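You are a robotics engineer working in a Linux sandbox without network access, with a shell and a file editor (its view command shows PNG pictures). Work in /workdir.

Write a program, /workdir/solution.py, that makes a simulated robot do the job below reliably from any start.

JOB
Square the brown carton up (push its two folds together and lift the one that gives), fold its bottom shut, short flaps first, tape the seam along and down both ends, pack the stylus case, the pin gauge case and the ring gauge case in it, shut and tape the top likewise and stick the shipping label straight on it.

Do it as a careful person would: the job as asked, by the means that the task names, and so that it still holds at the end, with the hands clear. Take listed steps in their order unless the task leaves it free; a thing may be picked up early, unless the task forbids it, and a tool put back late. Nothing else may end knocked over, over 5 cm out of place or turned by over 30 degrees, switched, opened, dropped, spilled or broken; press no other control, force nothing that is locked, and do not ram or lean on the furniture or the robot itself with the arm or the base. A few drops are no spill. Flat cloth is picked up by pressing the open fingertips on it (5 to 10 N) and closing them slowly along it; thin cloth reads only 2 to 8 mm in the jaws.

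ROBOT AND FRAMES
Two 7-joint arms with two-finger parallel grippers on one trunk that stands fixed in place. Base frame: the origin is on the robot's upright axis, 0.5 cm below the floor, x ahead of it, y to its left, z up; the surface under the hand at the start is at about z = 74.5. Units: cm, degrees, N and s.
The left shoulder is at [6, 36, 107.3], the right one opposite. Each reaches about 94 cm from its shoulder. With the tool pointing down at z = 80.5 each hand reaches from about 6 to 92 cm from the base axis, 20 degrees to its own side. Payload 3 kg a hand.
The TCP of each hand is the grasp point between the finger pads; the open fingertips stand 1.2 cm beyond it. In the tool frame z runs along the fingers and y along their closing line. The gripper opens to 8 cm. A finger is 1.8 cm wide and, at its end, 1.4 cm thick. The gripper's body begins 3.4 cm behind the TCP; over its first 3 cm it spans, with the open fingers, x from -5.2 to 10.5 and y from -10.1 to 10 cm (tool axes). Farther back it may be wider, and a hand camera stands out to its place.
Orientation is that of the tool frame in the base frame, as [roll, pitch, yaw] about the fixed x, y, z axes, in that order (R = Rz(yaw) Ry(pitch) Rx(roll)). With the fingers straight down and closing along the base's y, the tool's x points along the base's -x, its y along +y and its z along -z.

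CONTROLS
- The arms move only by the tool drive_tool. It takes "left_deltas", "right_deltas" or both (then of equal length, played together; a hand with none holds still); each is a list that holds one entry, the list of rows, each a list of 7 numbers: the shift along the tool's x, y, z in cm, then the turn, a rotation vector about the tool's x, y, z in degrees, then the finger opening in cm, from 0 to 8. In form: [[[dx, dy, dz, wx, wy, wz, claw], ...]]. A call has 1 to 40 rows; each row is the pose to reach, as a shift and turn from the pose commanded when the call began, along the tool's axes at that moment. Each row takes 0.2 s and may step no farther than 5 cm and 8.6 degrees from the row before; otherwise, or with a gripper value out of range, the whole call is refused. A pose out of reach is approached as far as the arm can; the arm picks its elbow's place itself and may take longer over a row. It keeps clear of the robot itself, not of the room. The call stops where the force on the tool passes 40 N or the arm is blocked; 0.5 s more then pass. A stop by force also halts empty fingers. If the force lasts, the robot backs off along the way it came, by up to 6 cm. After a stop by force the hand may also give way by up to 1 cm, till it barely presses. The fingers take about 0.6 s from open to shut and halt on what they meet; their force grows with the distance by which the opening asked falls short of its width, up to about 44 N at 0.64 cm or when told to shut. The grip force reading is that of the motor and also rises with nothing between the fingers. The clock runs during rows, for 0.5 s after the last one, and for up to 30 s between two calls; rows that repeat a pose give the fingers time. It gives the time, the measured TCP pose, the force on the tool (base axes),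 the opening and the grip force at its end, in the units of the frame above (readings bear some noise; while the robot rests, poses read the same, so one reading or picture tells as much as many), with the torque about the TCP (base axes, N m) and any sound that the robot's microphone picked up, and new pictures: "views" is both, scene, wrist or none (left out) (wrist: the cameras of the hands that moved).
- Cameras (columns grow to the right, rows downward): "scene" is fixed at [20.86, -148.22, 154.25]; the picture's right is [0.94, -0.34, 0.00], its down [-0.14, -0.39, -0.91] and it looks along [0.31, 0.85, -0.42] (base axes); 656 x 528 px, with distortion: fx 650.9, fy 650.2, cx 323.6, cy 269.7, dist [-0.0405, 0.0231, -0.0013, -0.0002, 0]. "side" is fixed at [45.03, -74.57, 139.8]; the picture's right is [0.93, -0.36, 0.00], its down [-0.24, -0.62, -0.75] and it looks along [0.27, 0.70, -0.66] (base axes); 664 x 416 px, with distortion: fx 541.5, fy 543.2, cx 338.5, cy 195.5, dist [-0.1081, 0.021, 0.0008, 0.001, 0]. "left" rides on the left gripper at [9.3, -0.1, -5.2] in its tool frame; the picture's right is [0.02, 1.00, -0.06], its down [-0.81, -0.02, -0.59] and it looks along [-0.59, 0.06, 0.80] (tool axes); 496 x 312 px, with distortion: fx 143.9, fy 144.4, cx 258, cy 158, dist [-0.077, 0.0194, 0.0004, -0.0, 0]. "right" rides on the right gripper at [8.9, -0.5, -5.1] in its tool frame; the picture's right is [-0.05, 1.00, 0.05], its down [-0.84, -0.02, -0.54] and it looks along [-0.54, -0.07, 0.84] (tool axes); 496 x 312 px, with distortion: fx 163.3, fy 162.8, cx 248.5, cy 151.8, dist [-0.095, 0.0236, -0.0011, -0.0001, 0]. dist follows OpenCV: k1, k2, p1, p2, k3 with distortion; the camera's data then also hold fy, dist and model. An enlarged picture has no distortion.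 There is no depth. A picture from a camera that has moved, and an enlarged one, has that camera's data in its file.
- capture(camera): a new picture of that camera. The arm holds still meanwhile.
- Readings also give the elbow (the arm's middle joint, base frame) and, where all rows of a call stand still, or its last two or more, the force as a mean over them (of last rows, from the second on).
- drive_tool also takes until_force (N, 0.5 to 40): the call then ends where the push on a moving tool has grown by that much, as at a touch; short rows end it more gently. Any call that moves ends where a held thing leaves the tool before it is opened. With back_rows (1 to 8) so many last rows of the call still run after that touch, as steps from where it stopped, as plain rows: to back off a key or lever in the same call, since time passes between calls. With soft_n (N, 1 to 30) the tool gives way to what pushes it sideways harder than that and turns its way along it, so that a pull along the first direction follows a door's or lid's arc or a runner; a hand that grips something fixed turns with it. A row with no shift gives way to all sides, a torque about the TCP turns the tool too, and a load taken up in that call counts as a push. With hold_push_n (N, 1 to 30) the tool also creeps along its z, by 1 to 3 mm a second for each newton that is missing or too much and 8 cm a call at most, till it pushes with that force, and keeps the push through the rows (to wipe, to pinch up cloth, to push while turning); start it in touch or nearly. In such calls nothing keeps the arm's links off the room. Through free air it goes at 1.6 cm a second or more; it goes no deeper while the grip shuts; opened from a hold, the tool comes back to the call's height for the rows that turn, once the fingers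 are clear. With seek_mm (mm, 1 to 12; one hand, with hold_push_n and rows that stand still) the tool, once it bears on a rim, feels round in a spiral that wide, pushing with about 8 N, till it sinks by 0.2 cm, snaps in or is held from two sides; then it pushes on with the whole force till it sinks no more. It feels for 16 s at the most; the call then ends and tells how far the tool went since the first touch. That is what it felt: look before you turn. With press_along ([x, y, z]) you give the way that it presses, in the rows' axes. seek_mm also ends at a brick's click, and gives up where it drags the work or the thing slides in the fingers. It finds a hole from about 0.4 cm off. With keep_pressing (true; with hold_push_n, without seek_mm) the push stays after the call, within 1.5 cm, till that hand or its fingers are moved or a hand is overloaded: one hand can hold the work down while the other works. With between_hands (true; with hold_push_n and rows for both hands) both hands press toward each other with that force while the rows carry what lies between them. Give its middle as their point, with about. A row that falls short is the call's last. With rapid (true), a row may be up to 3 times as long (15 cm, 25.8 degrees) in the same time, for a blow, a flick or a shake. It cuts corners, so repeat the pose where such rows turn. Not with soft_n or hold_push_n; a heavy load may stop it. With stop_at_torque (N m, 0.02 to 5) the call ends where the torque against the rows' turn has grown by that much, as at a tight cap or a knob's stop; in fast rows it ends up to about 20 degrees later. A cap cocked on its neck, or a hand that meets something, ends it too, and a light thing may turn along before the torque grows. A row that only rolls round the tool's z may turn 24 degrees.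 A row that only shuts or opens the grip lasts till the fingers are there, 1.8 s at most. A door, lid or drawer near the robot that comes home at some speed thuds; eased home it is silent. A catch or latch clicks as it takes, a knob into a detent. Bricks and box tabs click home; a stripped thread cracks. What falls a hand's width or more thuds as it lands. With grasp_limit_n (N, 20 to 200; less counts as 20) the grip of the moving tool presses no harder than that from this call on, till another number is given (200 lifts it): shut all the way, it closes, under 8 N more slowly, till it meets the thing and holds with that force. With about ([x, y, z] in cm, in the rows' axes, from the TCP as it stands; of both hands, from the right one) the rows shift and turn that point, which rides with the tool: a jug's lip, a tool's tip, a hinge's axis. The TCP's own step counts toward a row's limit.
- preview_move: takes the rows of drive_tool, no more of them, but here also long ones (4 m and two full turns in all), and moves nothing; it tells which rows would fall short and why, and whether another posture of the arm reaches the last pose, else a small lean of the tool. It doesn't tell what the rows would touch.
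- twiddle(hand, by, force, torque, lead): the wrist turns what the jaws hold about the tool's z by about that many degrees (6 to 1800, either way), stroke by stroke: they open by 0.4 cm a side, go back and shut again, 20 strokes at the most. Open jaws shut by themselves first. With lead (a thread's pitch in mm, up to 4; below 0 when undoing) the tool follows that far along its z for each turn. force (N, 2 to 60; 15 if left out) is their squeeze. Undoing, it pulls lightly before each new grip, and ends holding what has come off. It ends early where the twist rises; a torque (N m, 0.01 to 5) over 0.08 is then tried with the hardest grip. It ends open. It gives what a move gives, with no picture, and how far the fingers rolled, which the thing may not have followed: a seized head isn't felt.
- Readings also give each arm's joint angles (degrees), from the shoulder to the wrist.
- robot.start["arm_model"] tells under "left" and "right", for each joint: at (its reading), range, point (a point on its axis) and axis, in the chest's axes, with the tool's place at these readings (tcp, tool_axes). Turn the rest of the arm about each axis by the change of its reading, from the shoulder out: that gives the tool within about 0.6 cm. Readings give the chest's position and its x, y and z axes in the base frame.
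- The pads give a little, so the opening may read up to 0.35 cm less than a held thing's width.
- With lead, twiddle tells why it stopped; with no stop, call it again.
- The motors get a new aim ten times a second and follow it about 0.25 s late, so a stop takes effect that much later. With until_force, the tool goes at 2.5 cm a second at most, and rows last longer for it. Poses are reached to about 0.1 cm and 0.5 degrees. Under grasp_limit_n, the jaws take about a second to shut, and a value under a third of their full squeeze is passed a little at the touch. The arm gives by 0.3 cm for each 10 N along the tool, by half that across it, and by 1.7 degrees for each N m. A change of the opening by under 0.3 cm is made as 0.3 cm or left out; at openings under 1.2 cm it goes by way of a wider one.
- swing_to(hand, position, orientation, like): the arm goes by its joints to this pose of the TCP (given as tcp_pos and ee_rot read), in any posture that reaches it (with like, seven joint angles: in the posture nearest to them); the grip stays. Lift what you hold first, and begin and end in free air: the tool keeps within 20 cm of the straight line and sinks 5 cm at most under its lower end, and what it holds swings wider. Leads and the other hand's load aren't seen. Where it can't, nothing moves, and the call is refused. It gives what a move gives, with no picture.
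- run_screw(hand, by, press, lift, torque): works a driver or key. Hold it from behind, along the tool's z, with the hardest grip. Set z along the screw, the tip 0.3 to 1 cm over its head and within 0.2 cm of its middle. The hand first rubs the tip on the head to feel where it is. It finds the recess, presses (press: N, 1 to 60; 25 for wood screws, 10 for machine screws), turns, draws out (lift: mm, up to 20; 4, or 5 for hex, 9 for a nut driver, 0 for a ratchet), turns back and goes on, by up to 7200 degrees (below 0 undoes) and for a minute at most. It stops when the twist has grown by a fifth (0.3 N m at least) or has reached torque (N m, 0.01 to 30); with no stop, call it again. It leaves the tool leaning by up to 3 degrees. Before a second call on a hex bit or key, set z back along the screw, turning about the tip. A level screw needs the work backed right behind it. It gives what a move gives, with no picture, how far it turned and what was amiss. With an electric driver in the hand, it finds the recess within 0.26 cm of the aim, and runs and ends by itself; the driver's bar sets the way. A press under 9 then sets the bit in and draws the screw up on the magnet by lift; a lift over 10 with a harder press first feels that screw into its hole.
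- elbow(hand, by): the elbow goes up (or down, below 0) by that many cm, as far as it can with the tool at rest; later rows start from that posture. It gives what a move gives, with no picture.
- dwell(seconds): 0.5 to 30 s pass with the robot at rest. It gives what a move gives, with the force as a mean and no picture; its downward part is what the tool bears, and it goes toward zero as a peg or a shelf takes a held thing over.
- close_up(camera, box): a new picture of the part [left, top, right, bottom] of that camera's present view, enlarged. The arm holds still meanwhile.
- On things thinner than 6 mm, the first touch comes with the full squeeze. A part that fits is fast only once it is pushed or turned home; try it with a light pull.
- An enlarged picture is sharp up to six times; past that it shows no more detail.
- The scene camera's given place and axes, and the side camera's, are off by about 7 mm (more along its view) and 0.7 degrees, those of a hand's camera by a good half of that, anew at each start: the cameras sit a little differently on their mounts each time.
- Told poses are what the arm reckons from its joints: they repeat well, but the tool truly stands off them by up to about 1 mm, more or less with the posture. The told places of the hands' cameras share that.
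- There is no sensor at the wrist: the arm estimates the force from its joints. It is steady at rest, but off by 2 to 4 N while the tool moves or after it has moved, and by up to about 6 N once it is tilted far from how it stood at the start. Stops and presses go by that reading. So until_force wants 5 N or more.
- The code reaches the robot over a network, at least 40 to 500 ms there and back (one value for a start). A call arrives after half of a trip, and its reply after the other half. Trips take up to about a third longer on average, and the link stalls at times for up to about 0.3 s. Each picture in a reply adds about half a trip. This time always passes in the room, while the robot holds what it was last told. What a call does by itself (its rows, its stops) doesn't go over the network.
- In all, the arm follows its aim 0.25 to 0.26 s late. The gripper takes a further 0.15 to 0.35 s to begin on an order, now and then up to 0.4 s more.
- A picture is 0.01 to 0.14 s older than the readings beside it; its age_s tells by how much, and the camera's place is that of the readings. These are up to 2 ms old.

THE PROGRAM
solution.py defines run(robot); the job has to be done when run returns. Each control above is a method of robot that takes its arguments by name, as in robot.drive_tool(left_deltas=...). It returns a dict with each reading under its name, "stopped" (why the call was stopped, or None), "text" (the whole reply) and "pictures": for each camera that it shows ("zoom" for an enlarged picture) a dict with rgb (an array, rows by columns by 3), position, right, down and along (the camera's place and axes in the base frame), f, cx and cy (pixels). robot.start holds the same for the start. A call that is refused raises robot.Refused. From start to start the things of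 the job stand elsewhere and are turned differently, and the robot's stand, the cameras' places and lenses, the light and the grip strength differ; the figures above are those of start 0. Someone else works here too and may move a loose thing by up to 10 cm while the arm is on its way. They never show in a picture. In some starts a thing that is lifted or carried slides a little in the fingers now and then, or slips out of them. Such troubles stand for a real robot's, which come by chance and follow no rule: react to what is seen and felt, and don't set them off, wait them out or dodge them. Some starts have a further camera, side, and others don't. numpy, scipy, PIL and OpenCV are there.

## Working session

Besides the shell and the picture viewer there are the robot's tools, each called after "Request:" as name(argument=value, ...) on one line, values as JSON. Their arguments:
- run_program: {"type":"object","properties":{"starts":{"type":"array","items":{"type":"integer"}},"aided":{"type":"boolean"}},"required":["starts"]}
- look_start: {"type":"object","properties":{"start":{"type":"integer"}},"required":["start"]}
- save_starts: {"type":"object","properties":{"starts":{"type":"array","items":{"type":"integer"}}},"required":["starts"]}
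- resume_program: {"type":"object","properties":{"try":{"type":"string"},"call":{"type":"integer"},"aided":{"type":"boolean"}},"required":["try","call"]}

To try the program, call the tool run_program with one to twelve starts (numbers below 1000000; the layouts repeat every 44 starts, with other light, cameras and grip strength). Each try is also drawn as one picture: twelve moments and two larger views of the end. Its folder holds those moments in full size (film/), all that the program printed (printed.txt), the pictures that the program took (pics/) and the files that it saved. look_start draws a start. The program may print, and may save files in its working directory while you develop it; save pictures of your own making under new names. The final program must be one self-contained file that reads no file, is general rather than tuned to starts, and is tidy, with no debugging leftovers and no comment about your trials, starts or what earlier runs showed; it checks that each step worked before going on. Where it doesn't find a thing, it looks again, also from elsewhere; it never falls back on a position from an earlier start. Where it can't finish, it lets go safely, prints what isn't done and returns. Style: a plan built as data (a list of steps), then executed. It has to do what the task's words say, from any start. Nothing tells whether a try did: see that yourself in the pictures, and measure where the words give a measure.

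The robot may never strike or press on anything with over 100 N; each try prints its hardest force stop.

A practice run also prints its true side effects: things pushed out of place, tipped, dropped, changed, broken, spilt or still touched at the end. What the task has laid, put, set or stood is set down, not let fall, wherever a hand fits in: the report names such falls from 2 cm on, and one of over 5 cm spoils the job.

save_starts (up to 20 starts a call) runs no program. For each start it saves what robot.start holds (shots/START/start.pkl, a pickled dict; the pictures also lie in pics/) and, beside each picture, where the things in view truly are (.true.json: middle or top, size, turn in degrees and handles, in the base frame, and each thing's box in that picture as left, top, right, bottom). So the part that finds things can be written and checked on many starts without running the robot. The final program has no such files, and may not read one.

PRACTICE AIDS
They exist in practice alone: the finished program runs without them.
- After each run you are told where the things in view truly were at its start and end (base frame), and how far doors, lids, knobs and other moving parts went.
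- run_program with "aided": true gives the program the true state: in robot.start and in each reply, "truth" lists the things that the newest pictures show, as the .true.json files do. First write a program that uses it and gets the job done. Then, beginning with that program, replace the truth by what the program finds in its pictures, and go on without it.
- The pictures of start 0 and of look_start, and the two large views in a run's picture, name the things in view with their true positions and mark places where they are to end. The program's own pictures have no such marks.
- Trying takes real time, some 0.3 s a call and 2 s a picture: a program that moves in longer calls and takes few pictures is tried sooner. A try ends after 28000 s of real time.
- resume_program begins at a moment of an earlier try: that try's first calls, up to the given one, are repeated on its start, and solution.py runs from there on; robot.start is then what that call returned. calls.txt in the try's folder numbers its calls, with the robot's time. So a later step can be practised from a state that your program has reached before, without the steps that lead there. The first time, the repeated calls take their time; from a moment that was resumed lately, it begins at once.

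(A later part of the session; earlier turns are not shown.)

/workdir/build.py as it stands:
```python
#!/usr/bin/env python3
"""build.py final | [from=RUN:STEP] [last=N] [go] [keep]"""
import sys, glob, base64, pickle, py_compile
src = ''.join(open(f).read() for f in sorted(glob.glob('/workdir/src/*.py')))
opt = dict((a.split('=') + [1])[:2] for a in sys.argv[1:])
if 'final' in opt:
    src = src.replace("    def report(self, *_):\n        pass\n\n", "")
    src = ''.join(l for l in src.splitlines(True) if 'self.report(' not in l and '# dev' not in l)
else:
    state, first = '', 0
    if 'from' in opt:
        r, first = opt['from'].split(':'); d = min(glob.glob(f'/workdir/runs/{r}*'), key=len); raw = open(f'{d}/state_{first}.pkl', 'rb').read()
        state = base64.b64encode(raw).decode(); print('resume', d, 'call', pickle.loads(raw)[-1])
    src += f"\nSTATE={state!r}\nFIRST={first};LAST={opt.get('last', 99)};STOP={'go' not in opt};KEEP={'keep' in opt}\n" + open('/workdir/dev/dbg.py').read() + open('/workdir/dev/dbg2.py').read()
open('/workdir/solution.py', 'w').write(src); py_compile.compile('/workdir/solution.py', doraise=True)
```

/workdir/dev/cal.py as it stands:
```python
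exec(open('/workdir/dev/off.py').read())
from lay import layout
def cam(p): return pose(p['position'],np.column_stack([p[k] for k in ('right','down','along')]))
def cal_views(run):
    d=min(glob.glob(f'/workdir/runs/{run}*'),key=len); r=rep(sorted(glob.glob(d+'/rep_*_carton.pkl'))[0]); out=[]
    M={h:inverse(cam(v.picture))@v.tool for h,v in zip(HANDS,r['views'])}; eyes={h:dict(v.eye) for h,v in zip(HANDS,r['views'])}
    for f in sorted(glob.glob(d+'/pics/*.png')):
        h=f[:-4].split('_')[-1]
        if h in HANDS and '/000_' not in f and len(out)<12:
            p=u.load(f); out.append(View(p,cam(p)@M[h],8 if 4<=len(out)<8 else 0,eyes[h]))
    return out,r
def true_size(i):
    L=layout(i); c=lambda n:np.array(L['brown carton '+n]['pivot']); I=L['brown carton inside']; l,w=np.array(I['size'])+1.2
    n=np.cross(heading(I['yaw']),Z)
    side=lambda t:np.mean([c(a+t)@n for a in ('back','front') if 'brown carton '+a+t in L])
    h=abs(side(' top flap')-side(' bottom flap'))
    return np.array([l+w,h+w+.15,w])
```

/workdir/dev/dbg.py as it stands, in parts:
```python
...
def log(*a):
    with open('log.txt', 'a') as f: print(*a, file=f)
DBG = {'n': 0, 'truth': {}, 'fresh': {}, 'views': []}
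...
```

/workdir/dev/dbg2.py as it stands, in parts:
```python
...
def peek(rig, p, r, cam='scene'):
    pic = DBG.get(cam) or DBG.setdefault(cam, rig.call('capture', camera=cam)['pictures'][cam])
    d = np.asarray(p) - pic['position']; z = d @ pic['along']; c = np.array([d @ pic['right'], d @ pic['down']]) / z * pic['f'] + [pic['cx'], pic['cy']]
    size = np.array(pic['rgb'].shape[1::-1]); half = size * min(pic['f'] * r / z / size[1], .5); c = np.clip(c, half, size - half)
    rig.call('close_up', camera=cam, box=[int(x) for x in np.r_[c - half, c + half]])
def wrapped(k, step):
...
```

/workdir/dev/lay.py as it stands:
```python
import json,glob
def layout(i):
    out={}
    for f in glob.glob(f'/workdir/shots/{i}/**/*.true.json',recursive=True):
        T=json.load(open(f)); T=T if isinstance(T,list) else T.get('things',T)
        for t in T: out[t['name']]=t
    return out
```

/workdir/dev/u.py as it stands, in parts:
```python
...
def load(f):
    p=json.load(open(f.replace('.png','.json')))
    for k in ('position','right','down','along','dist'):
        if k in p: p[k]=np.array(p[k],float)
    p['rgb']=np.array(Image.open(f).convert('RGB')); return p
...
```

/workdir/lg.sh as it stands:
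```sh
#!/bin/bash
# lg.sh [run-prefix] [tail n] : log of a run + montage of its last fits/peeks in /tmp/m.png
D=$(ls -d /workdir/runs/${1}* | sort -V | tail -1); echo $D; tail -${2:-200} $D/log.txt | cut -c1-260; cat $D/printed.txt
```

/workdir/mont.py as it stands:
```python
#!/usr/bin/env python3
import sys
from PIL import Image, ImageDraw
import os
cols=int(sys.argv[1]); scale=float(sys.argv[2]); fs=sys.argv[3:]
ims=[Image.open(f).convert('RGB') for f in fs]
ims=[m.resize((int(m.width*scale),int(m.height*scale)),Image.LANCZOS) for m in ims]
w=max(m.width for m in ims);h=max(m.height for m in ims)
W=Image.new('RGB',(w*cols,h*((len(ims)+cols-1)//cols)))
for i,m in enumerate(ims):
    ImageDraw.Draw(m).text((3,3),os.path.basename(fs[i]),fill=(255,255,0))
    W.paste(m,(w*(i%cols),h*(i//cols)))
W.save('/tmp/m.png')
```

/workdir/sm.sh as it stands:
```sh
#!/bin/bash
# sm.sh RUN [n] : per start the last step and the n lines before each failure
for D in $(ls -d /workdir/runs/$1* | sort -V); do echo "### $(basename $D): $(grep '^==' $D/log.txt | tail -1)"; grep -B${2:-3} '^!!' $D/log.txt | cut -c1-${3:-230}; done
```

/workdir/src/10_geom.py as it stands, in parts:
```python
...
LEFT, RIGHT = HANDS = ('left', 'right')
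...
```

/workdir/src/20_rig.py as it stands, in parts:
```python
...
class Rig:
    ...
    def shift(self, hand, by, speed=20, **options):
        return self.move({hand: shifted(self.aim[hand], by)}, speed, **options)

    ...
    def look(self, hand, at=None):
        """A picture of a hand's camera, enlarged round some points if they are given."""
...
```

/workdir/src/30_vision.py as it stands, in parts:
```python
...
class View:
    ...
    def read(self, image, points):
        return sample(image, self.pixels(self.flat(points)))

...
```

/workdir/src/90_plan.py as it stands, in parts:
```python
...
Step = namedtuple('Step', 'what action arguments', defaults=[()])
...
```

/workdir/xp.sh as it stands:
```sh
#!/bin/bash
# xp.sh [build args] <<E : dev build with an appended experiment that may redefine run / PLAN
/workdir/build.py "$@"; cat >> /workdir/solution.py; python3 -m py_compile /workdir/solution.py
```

```bash
cd /workdir; ./sm.sh 108 3
```

```text
### 108_start2: == 6 tape the bottom (call 120)
#147 t=354.2 r:[ 64.9 -1.3 105.3] e=0.41 F=[11 2 -4] g=2.4  
#148 t=355.1 r:[ 64.5 -1.2 105.3] e=0.42 F=[11 2 -5] g=2.4  
#149 t=356.1 r:[ 64.1 -1.2 105.2] e=0.50 F=[10 2 -3] g=2.5  
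!! Failed('the right hand feels nothing where it should') ['tape_seam:1699', 'press:251']
### 108_start7: == 2 square the carton up (call 42)
#50 t=54.6 l:[60.6 -6.7 75.7] e=0.18 F=[-1 0 0] g=6.0 lw=2 
#51 t=56.2 l:[60.5 -6.7 75.7] e=0.18 F=[-1 0 0] g=3.3 lw=2 
#52 t=57.6 l:[60.6 -6.7 81.6] e=0.19 F=[-0 1 -0] g=0.0 lw=2 stopped in row 4 (left hand): the held thing left the tool; the commanded pose is now the measured one
!! Failed('stopped in row 4 (left hand): the held thing left the tool; the commanded pose is now the measured one') ['square_up:1551', 'settle:1454', 'set_aside:1428', 'take:1363']
### 108_start12: == 5 fold the long bottom flaps (call 103)
   stylus case 0.54 65.69 -2.87 16.02 73.02 0.98 | true [65.9, -2.5, 74.4] 18.0 
   stylus case 0.90 65.82 -2.57 18.28 73.02 1.01 | true [65.9, -2.5, 74.4] 18.0 
#107 t=240.5 r:[63.6 -3.4 80 ] e=0.88 F=[ 0 -1 0] g=6.1 lb=62 lw=87 rb=63 rw=87 the right forearm leant on something, up to 23 N | stopped in row 4 (right hand): the arm was blocked (forearm on something outside); the commanded po
!! Failed('stopped in row 4 (right hand): the arm was blocked (forearm on something outside); the commanded pose is now the measured one') ['fold_longs:1636', 'settle:1454', 'set_aside:1428', 'take:1358']
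### 108_start21: == 5 fold the long bottom flaps (call 103)
#121 t=222.1 l:[70.2 18.9 76.4] e=0.17 F=[ 1 -3 1] g=4.2 lb=64 rb=63 rw=88 
#122 t=223.6 l:[70.2 19.1 82.4] e=0.16 F=[ 1 -3 -4] g=4.2 lb=64 rb=63 rw=88 
#123 t=226.1 l:[ 69.3 20.4 103.9] e=38.96 F=[-2 -2 1] g=0.5 lb=64 rb=63 rw=88 heard: thud | stopped in row 9 (left hand): the held thing left the tool; the commanded pose is now the measured one
!! Failed('stopped in row 9 (left hand): the held thing left the tool; the commanded pose is now the measured one') ['fold_longs:1636', 'settle:1454', 'set_aside:1436', 'set_down:1373']
### 108_start23: == 5 fold the long bottom flaps (call 88)
#132 t=276.9 l:[ 38.4 24 114.2] e=0.10 F=[ 1 -1 0] g=0.0 bb=12 bt=-19 ft=21 lb=63 lw=87 rb=101 rw=87 
#133 t=278.2 r:[57.8 -6.6 98.2] e=7.38 F=[ 6 -6 13] g=8.0 bb=10 bt=-13 ft=17 lb=62 lw=88 rb=84 rw=88 @57,-0.8,90,-163 stopped in row 4 (right hand): the force on the tool passed its limit at 47 N (the readings are from after the s
#134 t=279.2 r:[57.7 -6 98.3] e=7.17 F=[ 5 -5 10] g=8.0 bb=8 bt=-11 ft=16 lb=62 lw=89 rb=77 rw=89 @56.7,0,90,-163 stopped in row 3 (right hand): the force on the tool passed its limit at 52 N (the readings are from after the stop)
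!! Jolt('stopped in row 3 (right hand): the force on the tool passed its limit at 52 N (the readings are from after the stop); the commanded pose is now the measured one') ['fold_longs:1650', 'move:206', 'follow:220', 'follow:214'
### 108_start26: == 5 fold the long bottom flaps (call 86)
#195 t=369.3 l:[64.7 9.5 81.9] e=0.12 F=[ 0 1 -2] g=8.0 lb=63 lw=88 rb=63 
#196 t=372.7 l:[ 38 4.3 113.2] e=0.12 F=[ 1 0 -2] g=0.0 lb=63 lw=88 rb=63 rw=88 
   carton 0.83 56.01 -23.79 82.69 73.16 87.64 59.27 0.00 | true [55.9, -23.4, 89.1] -97.0 lb=63 lw=88 rb=63 rw=88
!! Failed('no room could be made for the carton') ['fold_longs:1636', 'settle:1461']
### 108_start33: == 11 pack the pin gauge case (call 214)
   carton 0.16 41.87 -8.20 108.21 75.02 90.00 -83.43 -84.45 | true [31.2, -3.0, 75.8] 25.0 bt=-81 ft=-82 lt=-82 rt=-82
#282 t=608.1 l:[ 35 23.5 122 ] e=0.12 F=[1 1 1] g=0.0 r:[ 34.9 -40.4 122.2] e=0.19 F=[-0 -0 1] g=0.0 ft=-82 rt=-82 
   carton 0.31 32.77 -3.93 115.38 75.02 90.00 -77.88 -88.19 | true [31.2, -3.0, 75.8] 25.0 ft=-82 rt=-82
!! Failed('the carton does not stand as it should') ['pack:1780', 'watch:1246']
### 108_start39: == 2 square the carton up (call 32)
   pin gauge case rival 0.24 68.74 50.43 70.68 73.31 1.00 
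   pin gauge case rival 0.06 65.80 -70.88 53.82 73.31 1.00 
   pin gauge case 0.27 68.74 50.43 70.68 73.31 1.00 | true [62.0, -22.7, 74.7] -177.0 
!! Failed('the pin gauge case is not to be seen') ['square_up:1551', 'settle:1454', 'set_aside:1428', 'take:1355']
```

```bash
cd /workdir && for s in 2 7 12 21 23 26 33 39; do echo $s $(grep -m1 '   carton' runs/108_start$s/log.txt | cut -c1-70); done; python3 - <<'E'
exec(open('/workdir/dev/cal.py').read())
for s in (2,7,12,21,23,26,33,39):
    r=pickle.load(open(sorted(glob.glob(f'runs/108_start{s}/rep_*_carton.pkl'))[0],'rb')); T=r[-1]; v=r[5]
    c=lambda n:np.array(T['brown carton '+n]['pivot']); m=lambda a:(c(a+' top flap')+c(a+' bottom flap'))/2
    l=np.linalg.norm(m('right')-m('left')); w=np.linalg.norm((m('back')-m('front'))[:2]); h=np.mean([np.linalg.norm(c(a+' top flap')-c(a+' bottom flap')) for a in ('back','front')])
    print(s,v[4:]-[l+w,h+w+.15,w],end='; ')
E
echo; sed -n '/== 6/,$p' runs/108_start2/log.txt | cut -c1-150 | tail -18; grep -n "def tape_course" -A32 src/45_ways.py
```

```text
2 carton 0.99 65.02 -20.18 -86.94 74.78 34.30 24.73 14.55 lw=2 rw=2
7 carton 0.98 75.29 -25.27 -48.63 73.74 34.05 24.61 15.22 lw=2
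12 carton 0.99 54.20 -26.34 166.38 73.02 34.79 24.15 14.05 lw=2 rw=2
21 carton 0.98 51.92 -33.09 -166.70 73.98 34.00 24.26 14.30 lw=2 rw=2
23 carton 0.98 58.40 -28.91 -129.80 74.25 34.08 23.32 13.39 lw=2 rw=2
26 carton 0.99 55.59 -28.13 -29.28 73.16 32.75 24.05 14.93 lw=2
33 carton 0.98 68.08 -18.39 -100.43 75.02 33.77 25.38 15.54 lw=2 rw=2
39 carton 0.97 66.39 -42.21 -96.97 73.31 35.03 23.26 14.17 lw=2
2 [0.15 0.09 0.13]; 
   grasp 0.75 5.24 2.53 8.16 
#133 t=327.5 l:[ 44.6 1 100.4] e=0.24 F=[ 0 -0 -0] g=8.0 bb=49 fb=47 lb=87 rb=87 
#134 t=336.6 l:[44.6 0.6 93.9] e=0.47 F=[ 0 -1 8] g=4.3 el=[ 1 13 130] bb=86 fb=86 
#135 t=337.8 l:[44.6 0.7 93.6] e=0.49 F=[ 0 -1 9] g=4.3 el=[ 1 13 130]  
#137 t=340.6 l:[44.6 0.6 93.6] e=0.65 F=[ 1 -0 11] g=4.3  
#138 t=341.5 l:[44.7 0.6 93.6] e=0.81 F=[-2 0 17] g=4.3  
#139 t=346.5 r:[ 68.2 -1.6 105.2] e=0.17 F=[ 3 2 -4] g=2.2  
#140 t=347.4 r:[ 67.8 -1.6 105.2] e=0.19 F=[ 2 2 -5] g=2.2  
#141 t=348.4 r:[ 67.4 -1.5 105.3] e=0.25 F=[ 6 3 -4] g=2.2  
#142 t=349.4 r:[ 67.1 -1.5 105.2] e=0.33 F=[ 9 4 -4] g=2.2  
#143 t=350.3 r:[ 66.7 -1.5 105.3] e=0.37 F=[10 3 -4] g=2.2  
#144 t=351.3 r:[ 66.2 -1.5 105.3] e=0.38 F=[10 3 -4] g=2.2  
#145 t=352.2 r:[ 65.8 -1.4 105.3] e=0.40 F=[10 2 -4] g=2.3  
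#146 t=353.2 r:[ 65.4 -1.4 105.2] e=0.43 F=[11 2 -5] g=2.3  
#147 t=354.2 r:[ 64.9 -1.3 105.3] e=0.41 F=[11 2 -4] g=2.4  
#148 t=355.1 r:[ 64.5 -1.2 105.3] e=0.42 F=[11 2 -5] g=2.4  
#149 t=356.1 r:[ 64.1 -1.2 105.2] e=0.50 F=[10 2 -3] g=2.5  
!! Failed('the right hand feels nothing where it should') ['tape_seam:1699', 'press:251']
120:def tape_course(size, rim):
121-    """The roller's course as (x, z, tilt): up the far wall, along the seam, down the near wall and to the cut.
122-
123-    It just clears each face; how far it has to be pressed on is felt."""
124-    end = size.length / 2 + .4
125-    far, above, near = end + 1.25, rim + 1.5, -end - 1.5
126-    return {'start': [(far + 2, rim + 4, 2), (far + 2, rim - TAIL, 2), (far, rim - TAIL, 2)],
127-            'up': [(far, rim - .2, 2)],
128-            'onto': [(far - .6, above, -3), (end - 2.2, above, -11)],
129-            'first': [(end - 3.5, above, -11)],
130-            'along': [(.9 - end, above, -11)],
131-            'round': [(-end - .3, above, -25), (near - .4, rim + .6, -58), (near - .6, rim - .8, -65), (near, rim - .8, -65)],
132-            'down': [(near, rim - TAIL, -65)],
133-            'cut': [(near, rim - TAIL, tilt) for tilt in (-55, -45, -32)],
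134-            'off': [(near - 3.5, rim - TAIL, -32), (near - 3.5, rim + 4, -32)]}
135-
136-
137-def steady(size, rim):
138-    """The left hand just over a long flap, leaning so far that the gun passes its camera."""
139-    return touching(leaning(-Y, 62), np.array([1, size.width / 2 - 1, rim + .3]), -Z), 7
140-
141-
142-def hold_label(tilt):
143-    """The left hand on the label's free end, which is bent up; in the label's frame."""
144-    return pose(-1.9 * X, axes(X * cos(tilt) - Z * sin(tilt), Y)) @ pose(-3.4 * Z)
145-
146-
147-def peel_label(*shifts):
148-    return [shifted(hold_label(35), [along, 0, up]) for along, up in shifts]
149-
150-
151-def label_place(size):
152-    """The label lies along the seam, mostly on the right flap and so near the end that the hand can hang over it."""Traceback (most recent call last):
  File "<stdin>", line 5, in <module>
  File "<stdin>", line 4, in <lambda>
  File "<stdin>", line 4, in <lambda>
KeyError: 'brown carton right top flap'
```

```bash
cd /workdir && sed -n '/== 6/,/== 7/p' runs/108_start33/log.txt | cut -c1-120 | sed -n '/grasp/,$p' | grep -v ' l:'; ./mont.py 2 .9 $(ls runs/108_start2/pics/*zoom.png | tail -1) $(ls runs/108_start23/pics/*zoom.png | tail -1)
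```

```text
   grasp 0.65 4.72 2.67 7.48 
#133 t=311.4 r:[ 74.6 -4.2 106.2] e=0.07 F=[ 1 -0 -6] g=2.2  
#134 t=312.2 r:[ 74.2 -4.3 106.2] e=0.13 F=[ 3 0 -4] g=2.2  
#135 t=313.0 r:[ 73.9 -4.5 106.2] e=0.06 F=[ 5 2 -5] g=2.2  heard: rip
#136 t=315.7 r:[ 73.6 -4.6 111 ] e=0.13 F=[ 6 0 -5] g=2.2  heard: rip
#137 t=319.7 r:[ 67.1 -6 113.2] e=0.13 F=[ 1 -1 -6] g=2.2  
#138 t=320.5 r:[ 67.1 -6.1 113 ] e=0.09 F=[ 1 -1 -5] g=2.2  
#139 t=321.4 r:[ 67.1 -6.1 112.8] e=0.11 F=[ 1 -0 -5] g=2.2  
#140 t=322.2 r:[ 67.2 -6.1 112.7] e=0.08 F=[ 0 -0 -2] g=2.2  
#141 t=323.1 r:[ 67.1 -6.1 112.7] e=0.31 F=[ 1 -0 3] g=2.2  heard: rip
#142 t=323.9 r:[ 67.1 -6.1 112.7] e=0.50 F=[ 1 -0 7] g=2.2  
#143 t=325.1 r:[ 65.9 -6.4 112.7] e=0.47 F=[ 2 -1 6] g=2.2  
#150 t=340.0 r:[ 51.8 -9.9 112.7] e=0.48 F=[ 2 -0 9] g=2.2  heard: rip, rip, rip, rip
#151 t=348.6 r:[ 35 -14.1 105.6] e=0.19 F=[ 0 -1 -5] g=2.2  
#152 t=351.0 r:[ 34.4 -14.2 103.2] e=0.17 F=[ 1 -1 -5] g=2.2  
#153 t=351.9 r:[ 34.7 -14.1 103.1] e=0.18 F=[ 1 -1 -6] g=2.2  
#154 t=352.7 r:[ 35 -14 103.1] e=0.23 F=[-2 -1 -5] g=2.2  heard: rip
#155 t=355.1 r:[ 35.2 -14 98.9] e=0.28 F=[-4 -2 -3] g=2.2  heard: rip
#156 t=360.6 r:[ 43.4 -11.9 105.4] e=0.30 F=[-4 -1 -6] g=2.2  heard: snap
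#157 t=363.6 r:[ 39.2 -13 114.6] e=0.24 F=[ 0 0 -6] g=2.2  
#158 t=367.5 r:[ 66.5 -18.6 122.4] e=0.10 F=[ 2 -1 -6] g=2.2  
== 7 put the tape gun back (call 159)
```

View /tmp/m.png

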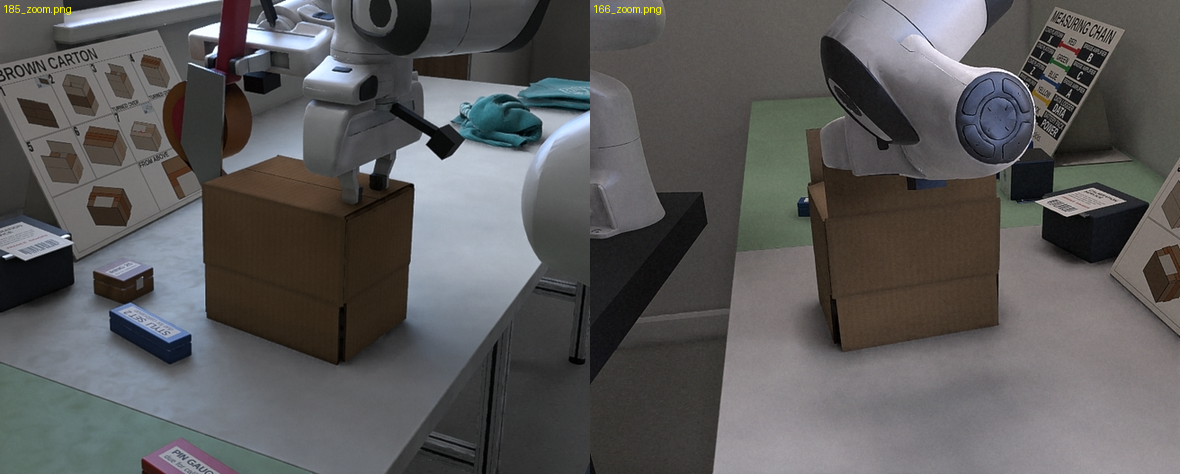

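```bash
cd /workdir && ./xp.sh from=108_start2:6 <<'E'
def fn(p):
    rig=p.rig
    peek(rig,[63,-1.5,91],8)
    if 'side' in rig.robot.start['pictures']: peek(rig,[63,-1.5,91],8,'side')
    rig.look(RIGHT); log(DBG['fresh'].get('red tape gun'), rig.reading['right_wrist_torque'], rig.reading['right_gripper_force'], rig.reading['right_ee_rot'])
    rig.claw[RIGHT]=0
    rig.shift(RIGHT,-.3*X)
    for k in range(5):
        rig.shift(RIGHT,.9*Z,2); log(rig.reading['right_wrist_torque'])
    peek(rig,[63,-1.5,91],8); rig.look(RIGHT)
PLAN=[wrapped(6, Step('x', fn))]
E
```

```text
resume /workdir/runs/108_start2 call 120
```

Request:
resume_program(try="108_start2", call=142, aided=true)

```text
start 2: the program ran to its end; ended at 359 s after 11 calls; force stops 1, the hardest at 40 N; side effects: parcel back bottom is still touched; parcel front bottom is still touched; parcel gun is still touched; picture: runs/109_start2/film.png
truly, at the start (base frame, cm): brown carton middle [64.6, -13.0, 75.0], turned -87.0 degrees; stylus case middle [64.8, 15.0, 76.2], turned -15.0 degrees; brown carton inside top [60.2, -13.2, 82.4], turned -87.0 degrees; pin gauge case middle [62.2, 3.1, 76.4], turned -134.0 degrees; ring gauge case middle [76.2, 5.6, 76.5], turned -95.0 degrees; shipping label middle [86.7, 12.5, 82.4], turned -100.0 degrees; brown carton back bottom flap middle [56.6, -27.9, 75.9], turned to 0.0 degrees (shut 90.0, open 0.0); brown carton right bottom flap middle [57.2, -30.5, 75.3], turned to -0.0 degrees (shut 90.0, open 0.0); brown carton back wall middle [65.3, -27.4, 75.9], turned to 178.0 degrees (shut 90.0, open 0.0); brown carton right wall middle [65.5, -30.1, 75.3], turned to 2.0 degrees (shut 90.0, open 0.0); brown carton front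 bottom flap middle [55.9, -13.5, 75.0], turned to 0.0 degrees (shut 90.0, open 0.0); brown carton left bottom flap middle [56.1, -10.8, 75.7], turned to 0.0 degrees (shut 90.0, open 0.0); brown carton back top flap middle [74.0, -27.0, 75.9], turned to 0.0 degrees (shut 90.0, open 0.0); brown carton right top flap middle [73.8, -29.6, 75.3], turned to -0.0 degrees (shut 90.0, open 0.0); brown carton left wall middle [64.5, -10.4, 75.7], turned to 2.0 degrees (shut 90.0, open 0.0); brown carton front top flap middle [73.3, -12.6, 75.0], turned to 0.0 degrees (shut 90.0, open 0.0)
truly, at the end (base frame, cm): brown carton middle [51.5, -7.4, 87.2], turned -7.0 degrees; stylus case middle [64.8, 15.0, 76.2], turned -15.0 degrees; brown carton inside top [52.4, -0.1, 91.6], turned -7.0 degrees; pin gauge case middle [44.1, 35.9, 76.4], turned 166.0 degrees; ring gauge case middle [76.2, 5.6, 76.5], turned -95.0 degrees; shipping label middle [86.7, 12.5, 82.4], turned -100.0 degrees; brown carton left bottom flap middle [46.1, 0.7, 91.8], turned to 90.0 degrees (shut 90.0, open 0.0); brown carton left wall middle [42.4, 1.1, 87.2], turned to 89.8 degrees (shut 90.0, open 0.0); red tape gun middle [68.6, -2.1, 105.3], turned -55.0 degrees; brown carton front bottom flap middle [51.9, -3.8, 92.2], turned to 90.3 degrees (shut 90.0, open 0.0); brown carton back bottom flap middle [52.8, 3.6, 92.2], turned to 90.3 degrees (shut 90.0, open 0.0); brown carton back wall middle [53.3, 7.3, 87.2], turned to 90.2 degrees (shut 90.0, open 0.0); brown carton right bottom flap middle [58.7, -0.8, 91.8], turned to 90.0 degrees (shut 90.0, open 0.0); brown carton left top flap middle [42.4, 1.1, 78.9], turned to 0.0 degrees (shut 90.0, open 0.0); brown carton front top flap middle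 [51.5, -7.4, 78.5], turned to 0.6 degrees (shut 90.0, open 0.0); brown carton back top flap middle [53.3, 7.2, 78.5], turned to 0.5 degrees (shut 90.0, open 0.0)
truly, parts that move: brown carton back bottom flap turns from 90 (shut) to 0 (open) degrees: 0 at the start, -0.5 to 90.3 on the way, 90.3 at the end; brown carton right bottom flap turns from 90 (shut) to 0 (open) degrees: -0 at the start, -3.9 to 109.6 on the way, 90 at the end; brown carton back wall turns from 90 (shut) to 0 (open) degrees: 178 at the start, 45 to 178 on the way, 90.2 at the end; brown carton right wall turns from 90 (shut) to 0 (open) degrees: 2 at the start, 2 to 135 on the way, 89.8 at the end; brown carton front bottom flap turns from 90 (shut) to 0 (open) degrees: 0 at the start, -0.9 to 90.3 on the way, 90.3 at the end; brown carton left bottom flap turns from 90 (shut) to 0 (open) degrees: 0 at the start, 0 to 107.8 on the way, 90 at the end; brown carton back top flap turns from 90 (shut) to 0 (open) degrees: 0 at the start, 0 to 1.3 on the way, 0.5 at the end; brown carton right top flap turns from 90 (shut) to 0 (open) degrees: -0 at the start, -0 to -0 on the way, 0 at the end
```

```bash
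cd /workdir && ./lg.sh 1 50; D=$(ls -d runs/1* | sort -V | tail -1); ./mont.py 3 .7 $(ls $D/pics/*zoom.png) $(ls $D/pics/*right.png | tail -1); tail -14 runs/108_start23/log.txt | cut -c1-170 | head -11; grep -n "def hold_shorts" -A22 src/45_ways.py
```

```text
/workdir/runs/109_start2
== 6 x (call 120)
{'name': 'red tape gun', 'centre': [68.7, -2.1, 100.9], 'size': [30.7, 12.5, 5.8], 'yaw': -106.0, 'tilt': 90, 'foot_top_z': [85.5, 116.2], 'handles': [[67.0, -1.8, 110.2]]} [0.08, -0.45, 0.32] 42.6 [-178.9, -81.7, 81.8]
#124 t=351.6 r:[ 66.8 -1.5 105.2] e=0.05 F=[10 2 -4] g=2.2  @52.4,-0.1,91.6,-7 
#125 t=353.0 r:[ 66.8 -1.5 106.1] e=0.04 F=[ 8 3 -5] g=2.2  heard: rip
[0.03, -0.52, 0.31]
#126 t=354.4 r:[ 66.8 -1.5 107 ] e=0.07 F=[ 7 3 -4] g=2.2  heard: rip
[0.0, -0.32, 0.4]
#127 t=355.7 r:[ 66.8 -1.5 107.9] e=0.06 F=[ 9 3 -5] g=2.2  
[0.04, -0.52, 0.52]
#128 t=357.1 r:[ 66.9 -1.5 108.8] e=0.10 F=[ 9 3 -5] g=2.2  
[0.19, -0.29, 0.37]
#129 t=358.4 r:[ 66.9 -1.5 109.7] e=0.09 F=[ 7 2 -4] g=2.2  heard: rip
[0.11, -0.18, 0.22]
== end (call 131)
#122 t=246.2 r:[54.1 2.6 96.5] e=0.27 F=[-2 -0 0] g=4.0 lb=62 lw=87 rb=63 rw=87 
#123 t=247.2 r:[ 54.1 2.6 101.5] e=0.26 F=[-1 -1 -0] g=4.0 lb=62 lw=87 rb=63 rw=87 
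#124 t=250.8 l:[ 38 24 114.2] e=0.06 F=[ 1 1 -3] g=0.0 r:[ 38.1 -31.8 114.2] e=0.18 F=[ 1 -1 -0] g=0.0 lb=62 rb=63 rw=87 
   carton 0.76 56.42 -4.03 17.85 74.25 86.74 57.76 0.00 | true [56.8, -3.7, 90.2] -162.0 lb=62 rb=63 rw=87
   spot 1.47 56.42 -4.03 17.85 
#127 t=257.0 l:[54.3 -2 99 ] e=0.18 F=[ 2 -2 -0] g=8.0 el=[ 8 15 132] r:[ 58.8 -10.9 100.2] e=0.20 F=[ 4 -4 0] g=8.0 lb=62 lw=87 rb=63 rw=87 
#128 t=266.1 l:[55.6 -1.7 92.8] e=0.11 F=[-0 0 -0] g=6.3 el=[ 15 15 131] lb=62 lw=87 rb=81 rw=87 @57.6,-3.5,90.2,-163 
#129 t=268.3 l:[55.5 -1.7 90.8] e=0.13 F=[ 0 -1 4] g=6.0 el=[ 15 14 130] lb=62 lw=87 rb=101 rw=87 
#130 t=271.4 r:[57.6 -7 98 ] e=1.14 F=[ 1 -14 28] g=8.0 bb=12 bt=-19 ft=21 lb=62 lw=87 rb=101 rw=87 @57.1,-1.1,89.8,-163 
#131 t=273.3 l:[ 55.5 -1.7 101.9] e=0.11 F=[-0 -1 -0] g=6.0 bb=12 bt=-19 ft=21 lb=62 lw=87 rb=101 rw=87 
#132 t=276.9 l:[ 38.4 24 114.2] e=0.10 F=[ 1 -1 0] g=0.0 bb=12 bt=-19 ft=21 lb=63 lw=87 rb=101 rw=87 
91:def hold_shorts(size, rim):
92-    return placed(level(0, size.width / 2 - 4.2, rim - .4, -90), hold_down(size.length, size.flap, 54, 95, -1))
93-
94-
95-def hold_longs(size, rim, rest=40):
96-    return placed(pose([1.8 - size.length / 2, 0, rim]), hold_down(size.width, size.flap, rest, 90, 1))
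97-
98-
99-def ride_long(size, rim, hand, bend, off=None):
100-    """A hand's fingers lying on a long flap's edge. They bear down on it, which keeps the carton from tipping."""
101-    inward = -SIDE[hand] * Y
102-    along, push = inward * sin(bend) + Z * cos(bend), inward * cos(bend) - Z * sin(bend)
103-    turn = leaning(inward, np.interp(bend, (10, 45, 70, 90), (86, 72, 62, 46)))
104-    off = -np.interp(bend, (12, 30, 50, 80), (.8, .5, .3, .2)) if off is None else off
105-    point = -(size.width / 2 + .2) * inward + (rim + off) * Z + size.flap * along - .2 * push
106-    return pose(point - turn @ [-.9, 0, .2], turn), 8
107-
108-
109-def roll_tape(grasp, x, z, tilt):
110-    """The right hand with the gun upright over the seam and the middle of its roller at x and z."""
111-    turn = rot(Y, tilt) @ np.column_stack([-Z, X, -Y])
112-    return pose([x, 0, z] - turn @ ROLLER, turn) @ grasp, 0
113-
```

View /tmp/m.png

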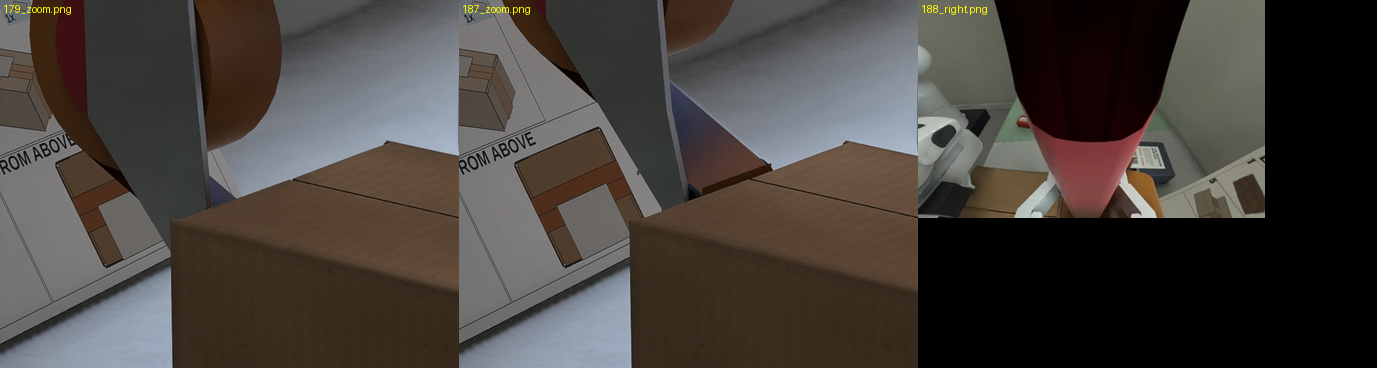

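```bash
cd /workdir; grep -n "def hold_down" -A14 src/45_ways.py; echo; sed -n '/== 11/,$p' runs/108_start33/log.txt | cut -c1-150 | grep -v "^#.* l:.* r:" | awk 'NR<16 || NR%5==0' | sed 's/ [bflr]t=-8.//g' | head -34
```

```text
70:def hold_down(span, flap, rest, last, side):
71-    """The way of a hand whose two fingertips follow the edges of two facing flaps down from their rest.
72-
73-    Where the edges stand farther apart than the fingertips, one of them is brought in first."""
74-    def edge(y, bend):
75-        return y * (span / 2 + .2) * Y + rot(X, y * bend) @ [0, .2 * y, flap - .1] - .45 * Z
76-
77-    def gap(first, second):
78-        return edge(side, first) - edge(-side, second)
79-
80-    def astride(first, second):
81-        across = gap(first, second)
82-        return pose(edge(side, first) - across / 2, axes(side * np.cross(across, X), -X)) @ pose(-FINGERTIP * Z)
83-    ahead = next((bend for bend in np.arange(rest, 75) if np.linalg.norm(gap(bend, rest)) < 9.1), 75)
84-    poised = shifted(astride(ahead, rest), -edge(side, ahead))

== 11 pack the pin gauge case (call 214)
#215 t=517.9 l:[79.3 3.8 89.4] e=0.24 F=[1 0 0] g=8.0 
   pin gauge case 0.82 82.00 3.24 98.28 75.02 0.97 | true [82.0, 3.1, 76.5] -82.0 
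   pin gauge case 1.00 82.08 3.23 98.24 75.02 0.97 | true [82.0, 3.1, 76.5] -82.0 
#218 t=520.0 l:[82.3 3.1 81 ] e=0.21 F=[ 1 -1 2] g=0.0 
#219 t=522.2 l:[82.3 3 79.4] e=1.27 F=[ 2 -1 3] g=0.0 TOUCH
#220 t=523.1 l:[82.2 3 79.4] e=0.20 F=[-0 -1 7] g=0.0 
#221 t=525.7 l:[73.7 0.5 79.4] e=0.21 F=[3 2 4] g=0.0 @52.5,-8.3,75.8,-28 
#222 t=526.9 l:[73.7 0.5 79.4] e=0.21 F=[3 2 4] g=0.0 
#223 t=527.8 l:[73.6 0.4 83.1] e=0.13 F=[ 1 -2 0] g=0.0 
#224 t=529.9 l:[73.2 2.1 90.1] e=0.09 F=[ 1 1 -0] g=8.0 
   pin gauge case 0.61 73.49 0.47 98.96 75.02 0.97 | true [73.5, 0.6, 76.5] -81.0 
   pin gauge case 0.98 73.52 0.65 98.89 75.02 0.97 | true [73.5, 0.6, 76.5] -81.0 
#227 t=532.0 l:[73.2 2.2 81.1] e=0.05 F=[ 0 -1 0] g=0.0 
#228 t=534.5 l:[73.3 2.2 79.2] e=1.08 F=[ 0 0 -0] g=0.0 TOUCH
#233 t=541.9 l:[65.4 4.6 90 ] e=0.17 F=[-0 -2 0] g=8.0 
#238 t=546.1 l:[65.6 4.4 81 ] e=0.16 F=[ 0 -2 6] g=0.0 rt=-99 
   pin gauge case 0.42 63.12 6.18 188.75 75.02 0.95 | true [65.5, 4.5, 76.5] -81.0 
#248 t=557.5 l:[65.4 4.5 90 ] e=0.18 F=[-1 -1 0] g=8.0 
#253 t=562.7 l:[65.5 4.4 79.2] e=0.19 F=[-2 1 5] g=0.0 
   pin gauge case 0.69 57.71 8.78 99.08 75.02 0.97 | true [57.7, 8.8, 76.5] -81.0 
#263 t=577.2 l:[51.9 15.5 79.2] e=0.20 F=[ 1 -2 4] g=0.0 rt=-75 @31.9,-3.3,75.8,20 
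   pin gauge case 1.00 51.71 15.43 98.94 75.02 0.97 | true [51.7, 15.4, 76.5] -81.0 
#274 t=598.8 l:[ 56.8 -10.4 79.6] e=0.21 F=[ 0 -2 -1] g=4.4 @31.2,-3,75.8,25 
   carton 0.31 32.77 -3.93 115.38 75.02 90.00 -77.88 -88.19 | true [31.2, -3.0, 75.8] 25.0
```

```bash
cd /workdir && sed -n '/== 2/,$p' runs/108_start39/log.txt | grep -E "^   |@" | grep -v "rival\|case [01].[09]" | sed -E 's/ (lw|rw)=2//g; s/e=.*@/@/' | cut -c1-110 | head -24; echo; sed -n '/== 5/,$p' runs/108_start26/log.txt | grep -E "^   " | grep -v "case 0.[0-7]" | cut -c1-100 | head -9; sed -n 85,89p src/45_ways.py; ./mont.py 2 1 runs/108_start39/pics/000_scene.png runs/108_start26/pics/000_scene.png
```

```text
   carton 0.64 65.95 -42.16 -97.87 73.31 35.03 23.26 14.17 
   spot 8.31 60.00 -30.00 -86.00 
   stylus case 0.75 48.77 -14.21 156.77 73.31 0.96 | true [48.9, -14.2, 74.5] 157.0 
   carton 0.62 65.94 -42.09 -97.89 73.31 35.03 23.26 14.17 
   spot 4.31 60.00 -30.00 -86.00 
#52 t=85.5 r:[ 60 -30.2 75.7] @56.9,-23.9,80.7,-88 
   carton 0.67 60.58 -30.75 -88.67 73.31 35.03 23.26 14.17 
   spot 2.30 60.58 -30.75 -88.67 
   pin gauge case 0.79 78.04 -19.10 3.30 73.31 0.96 | true [78.1, -19.0, 74.7] -177.0 
#63 t=103.5 r:[ 69.5 -20.8 77.6] @51.7,-26.9,80.7,-69 
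   pin gauge case 0.55 70.60 -20.68 2.65 73.31 0.95 | true [70.6, -20.7, 74.7] -177.0 
#72 t=116.2 r:[ 61.9 -22.7 77.4] @45.2,-34.1,80.7,-46 
#73 t=117.4 r:[ 61.9 -22.7 77.4] @45.2,-34.1,80.7,-45 
   pin gauge case 0.36 42.35 -73.27 5.46 73.31 0.99 | true [62.0, -22.7, 74.7] -177.0 
   pin gauge case 0.31 66.01 48.95 84.28 73.31 1.00 | true [62.0, -22.7, 74.7] -177.0 
   pin gauge case 0.28 67.57 50.21 80.07 73.31 1.00 | true [62.0, -22.7, 74.7] -177.0 
   pin gauge case 0.31 66.01 48.91 84.22 73.31 1.00 | true [62.0, -22.7, 74.7] -177.0 
   pin gauge case 0.28 67.55 50.15 79.55 73.31 1.00 | true [62.0, -22.7, 74.7] -177.0 
   pin gauge case 0.32 66.02 48.91 83.77 73.31 1.00 | true [62.0, -22.7, 74.7] -177.0 
   pin gauge case 0.28 67.53 50.02 79.81 73.31 1.00 | true [62.0, -22.7, 74.7] -177.0 
   pin gauge case 0.36 42.35 -73.27 5.42 73.31 0.99 | true [62.0, -22.7, 74.7] -177.0 
   pin gauge case 0.27 68.74 50.43 70.68 73.31 1.00 | true [62.0, -22.7, 74.7] -177.0 

   spot 55.94 58.00 -6.00 12.00 
   ring gauge case 0.86 65.80 9.97 19.94 73.16 1.06 | true [65.8, 9.9, 74.9] -70.0 
   ring gauge case 1.00 65.87 10.07 19.92 73.16 1.05 | true [65.8, 9.9, 74.9] -70.0 
   carton 0.83 55.99 -23.77 82.47 73.16 87.77 59.23 0.00 | true [55.9, -23.4, 89.1] -97.0 lb=63 lw=8
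   spot 55.94 58.00 -6.00 12.00 
   ring gauge case 0.86 65.68 10.09 19.75 73.16 1.05 | true [65.7, 10.0, 74.9] -70.0 
   ring gauge case 1.00 65.76 10.12 19.54 73.16 1.05 | true [65.7, 10.0, 74.9] -70.0 
   carton 0.84 56.00 -23.78 82.76 73.16 87.85 59.21 0.00 | true [55.9, -23.4, 89.1] -97.0 lb=63 lw=8
   spot 55.94 58.00 -6.00 12.00 
    bends = [(max(bend, ahead), bend) for bend in rest + (last - rest) * np.linspace(0, 1, 32) ** 2]
    gaps = np.linalg.norm([gap(*pair) for pair in bends], axis=1)
    return ([(pose(edge(side, bend), rot(X, -6 * side)) @ poised, 8) for bend in np.linspace(rest - 2, ahead, 6)]
            + [(astride(*pair), opening) for pair, opening in zip(bends, np.clip(8 + gaps - gaps[0], 1.5, 8))])
```

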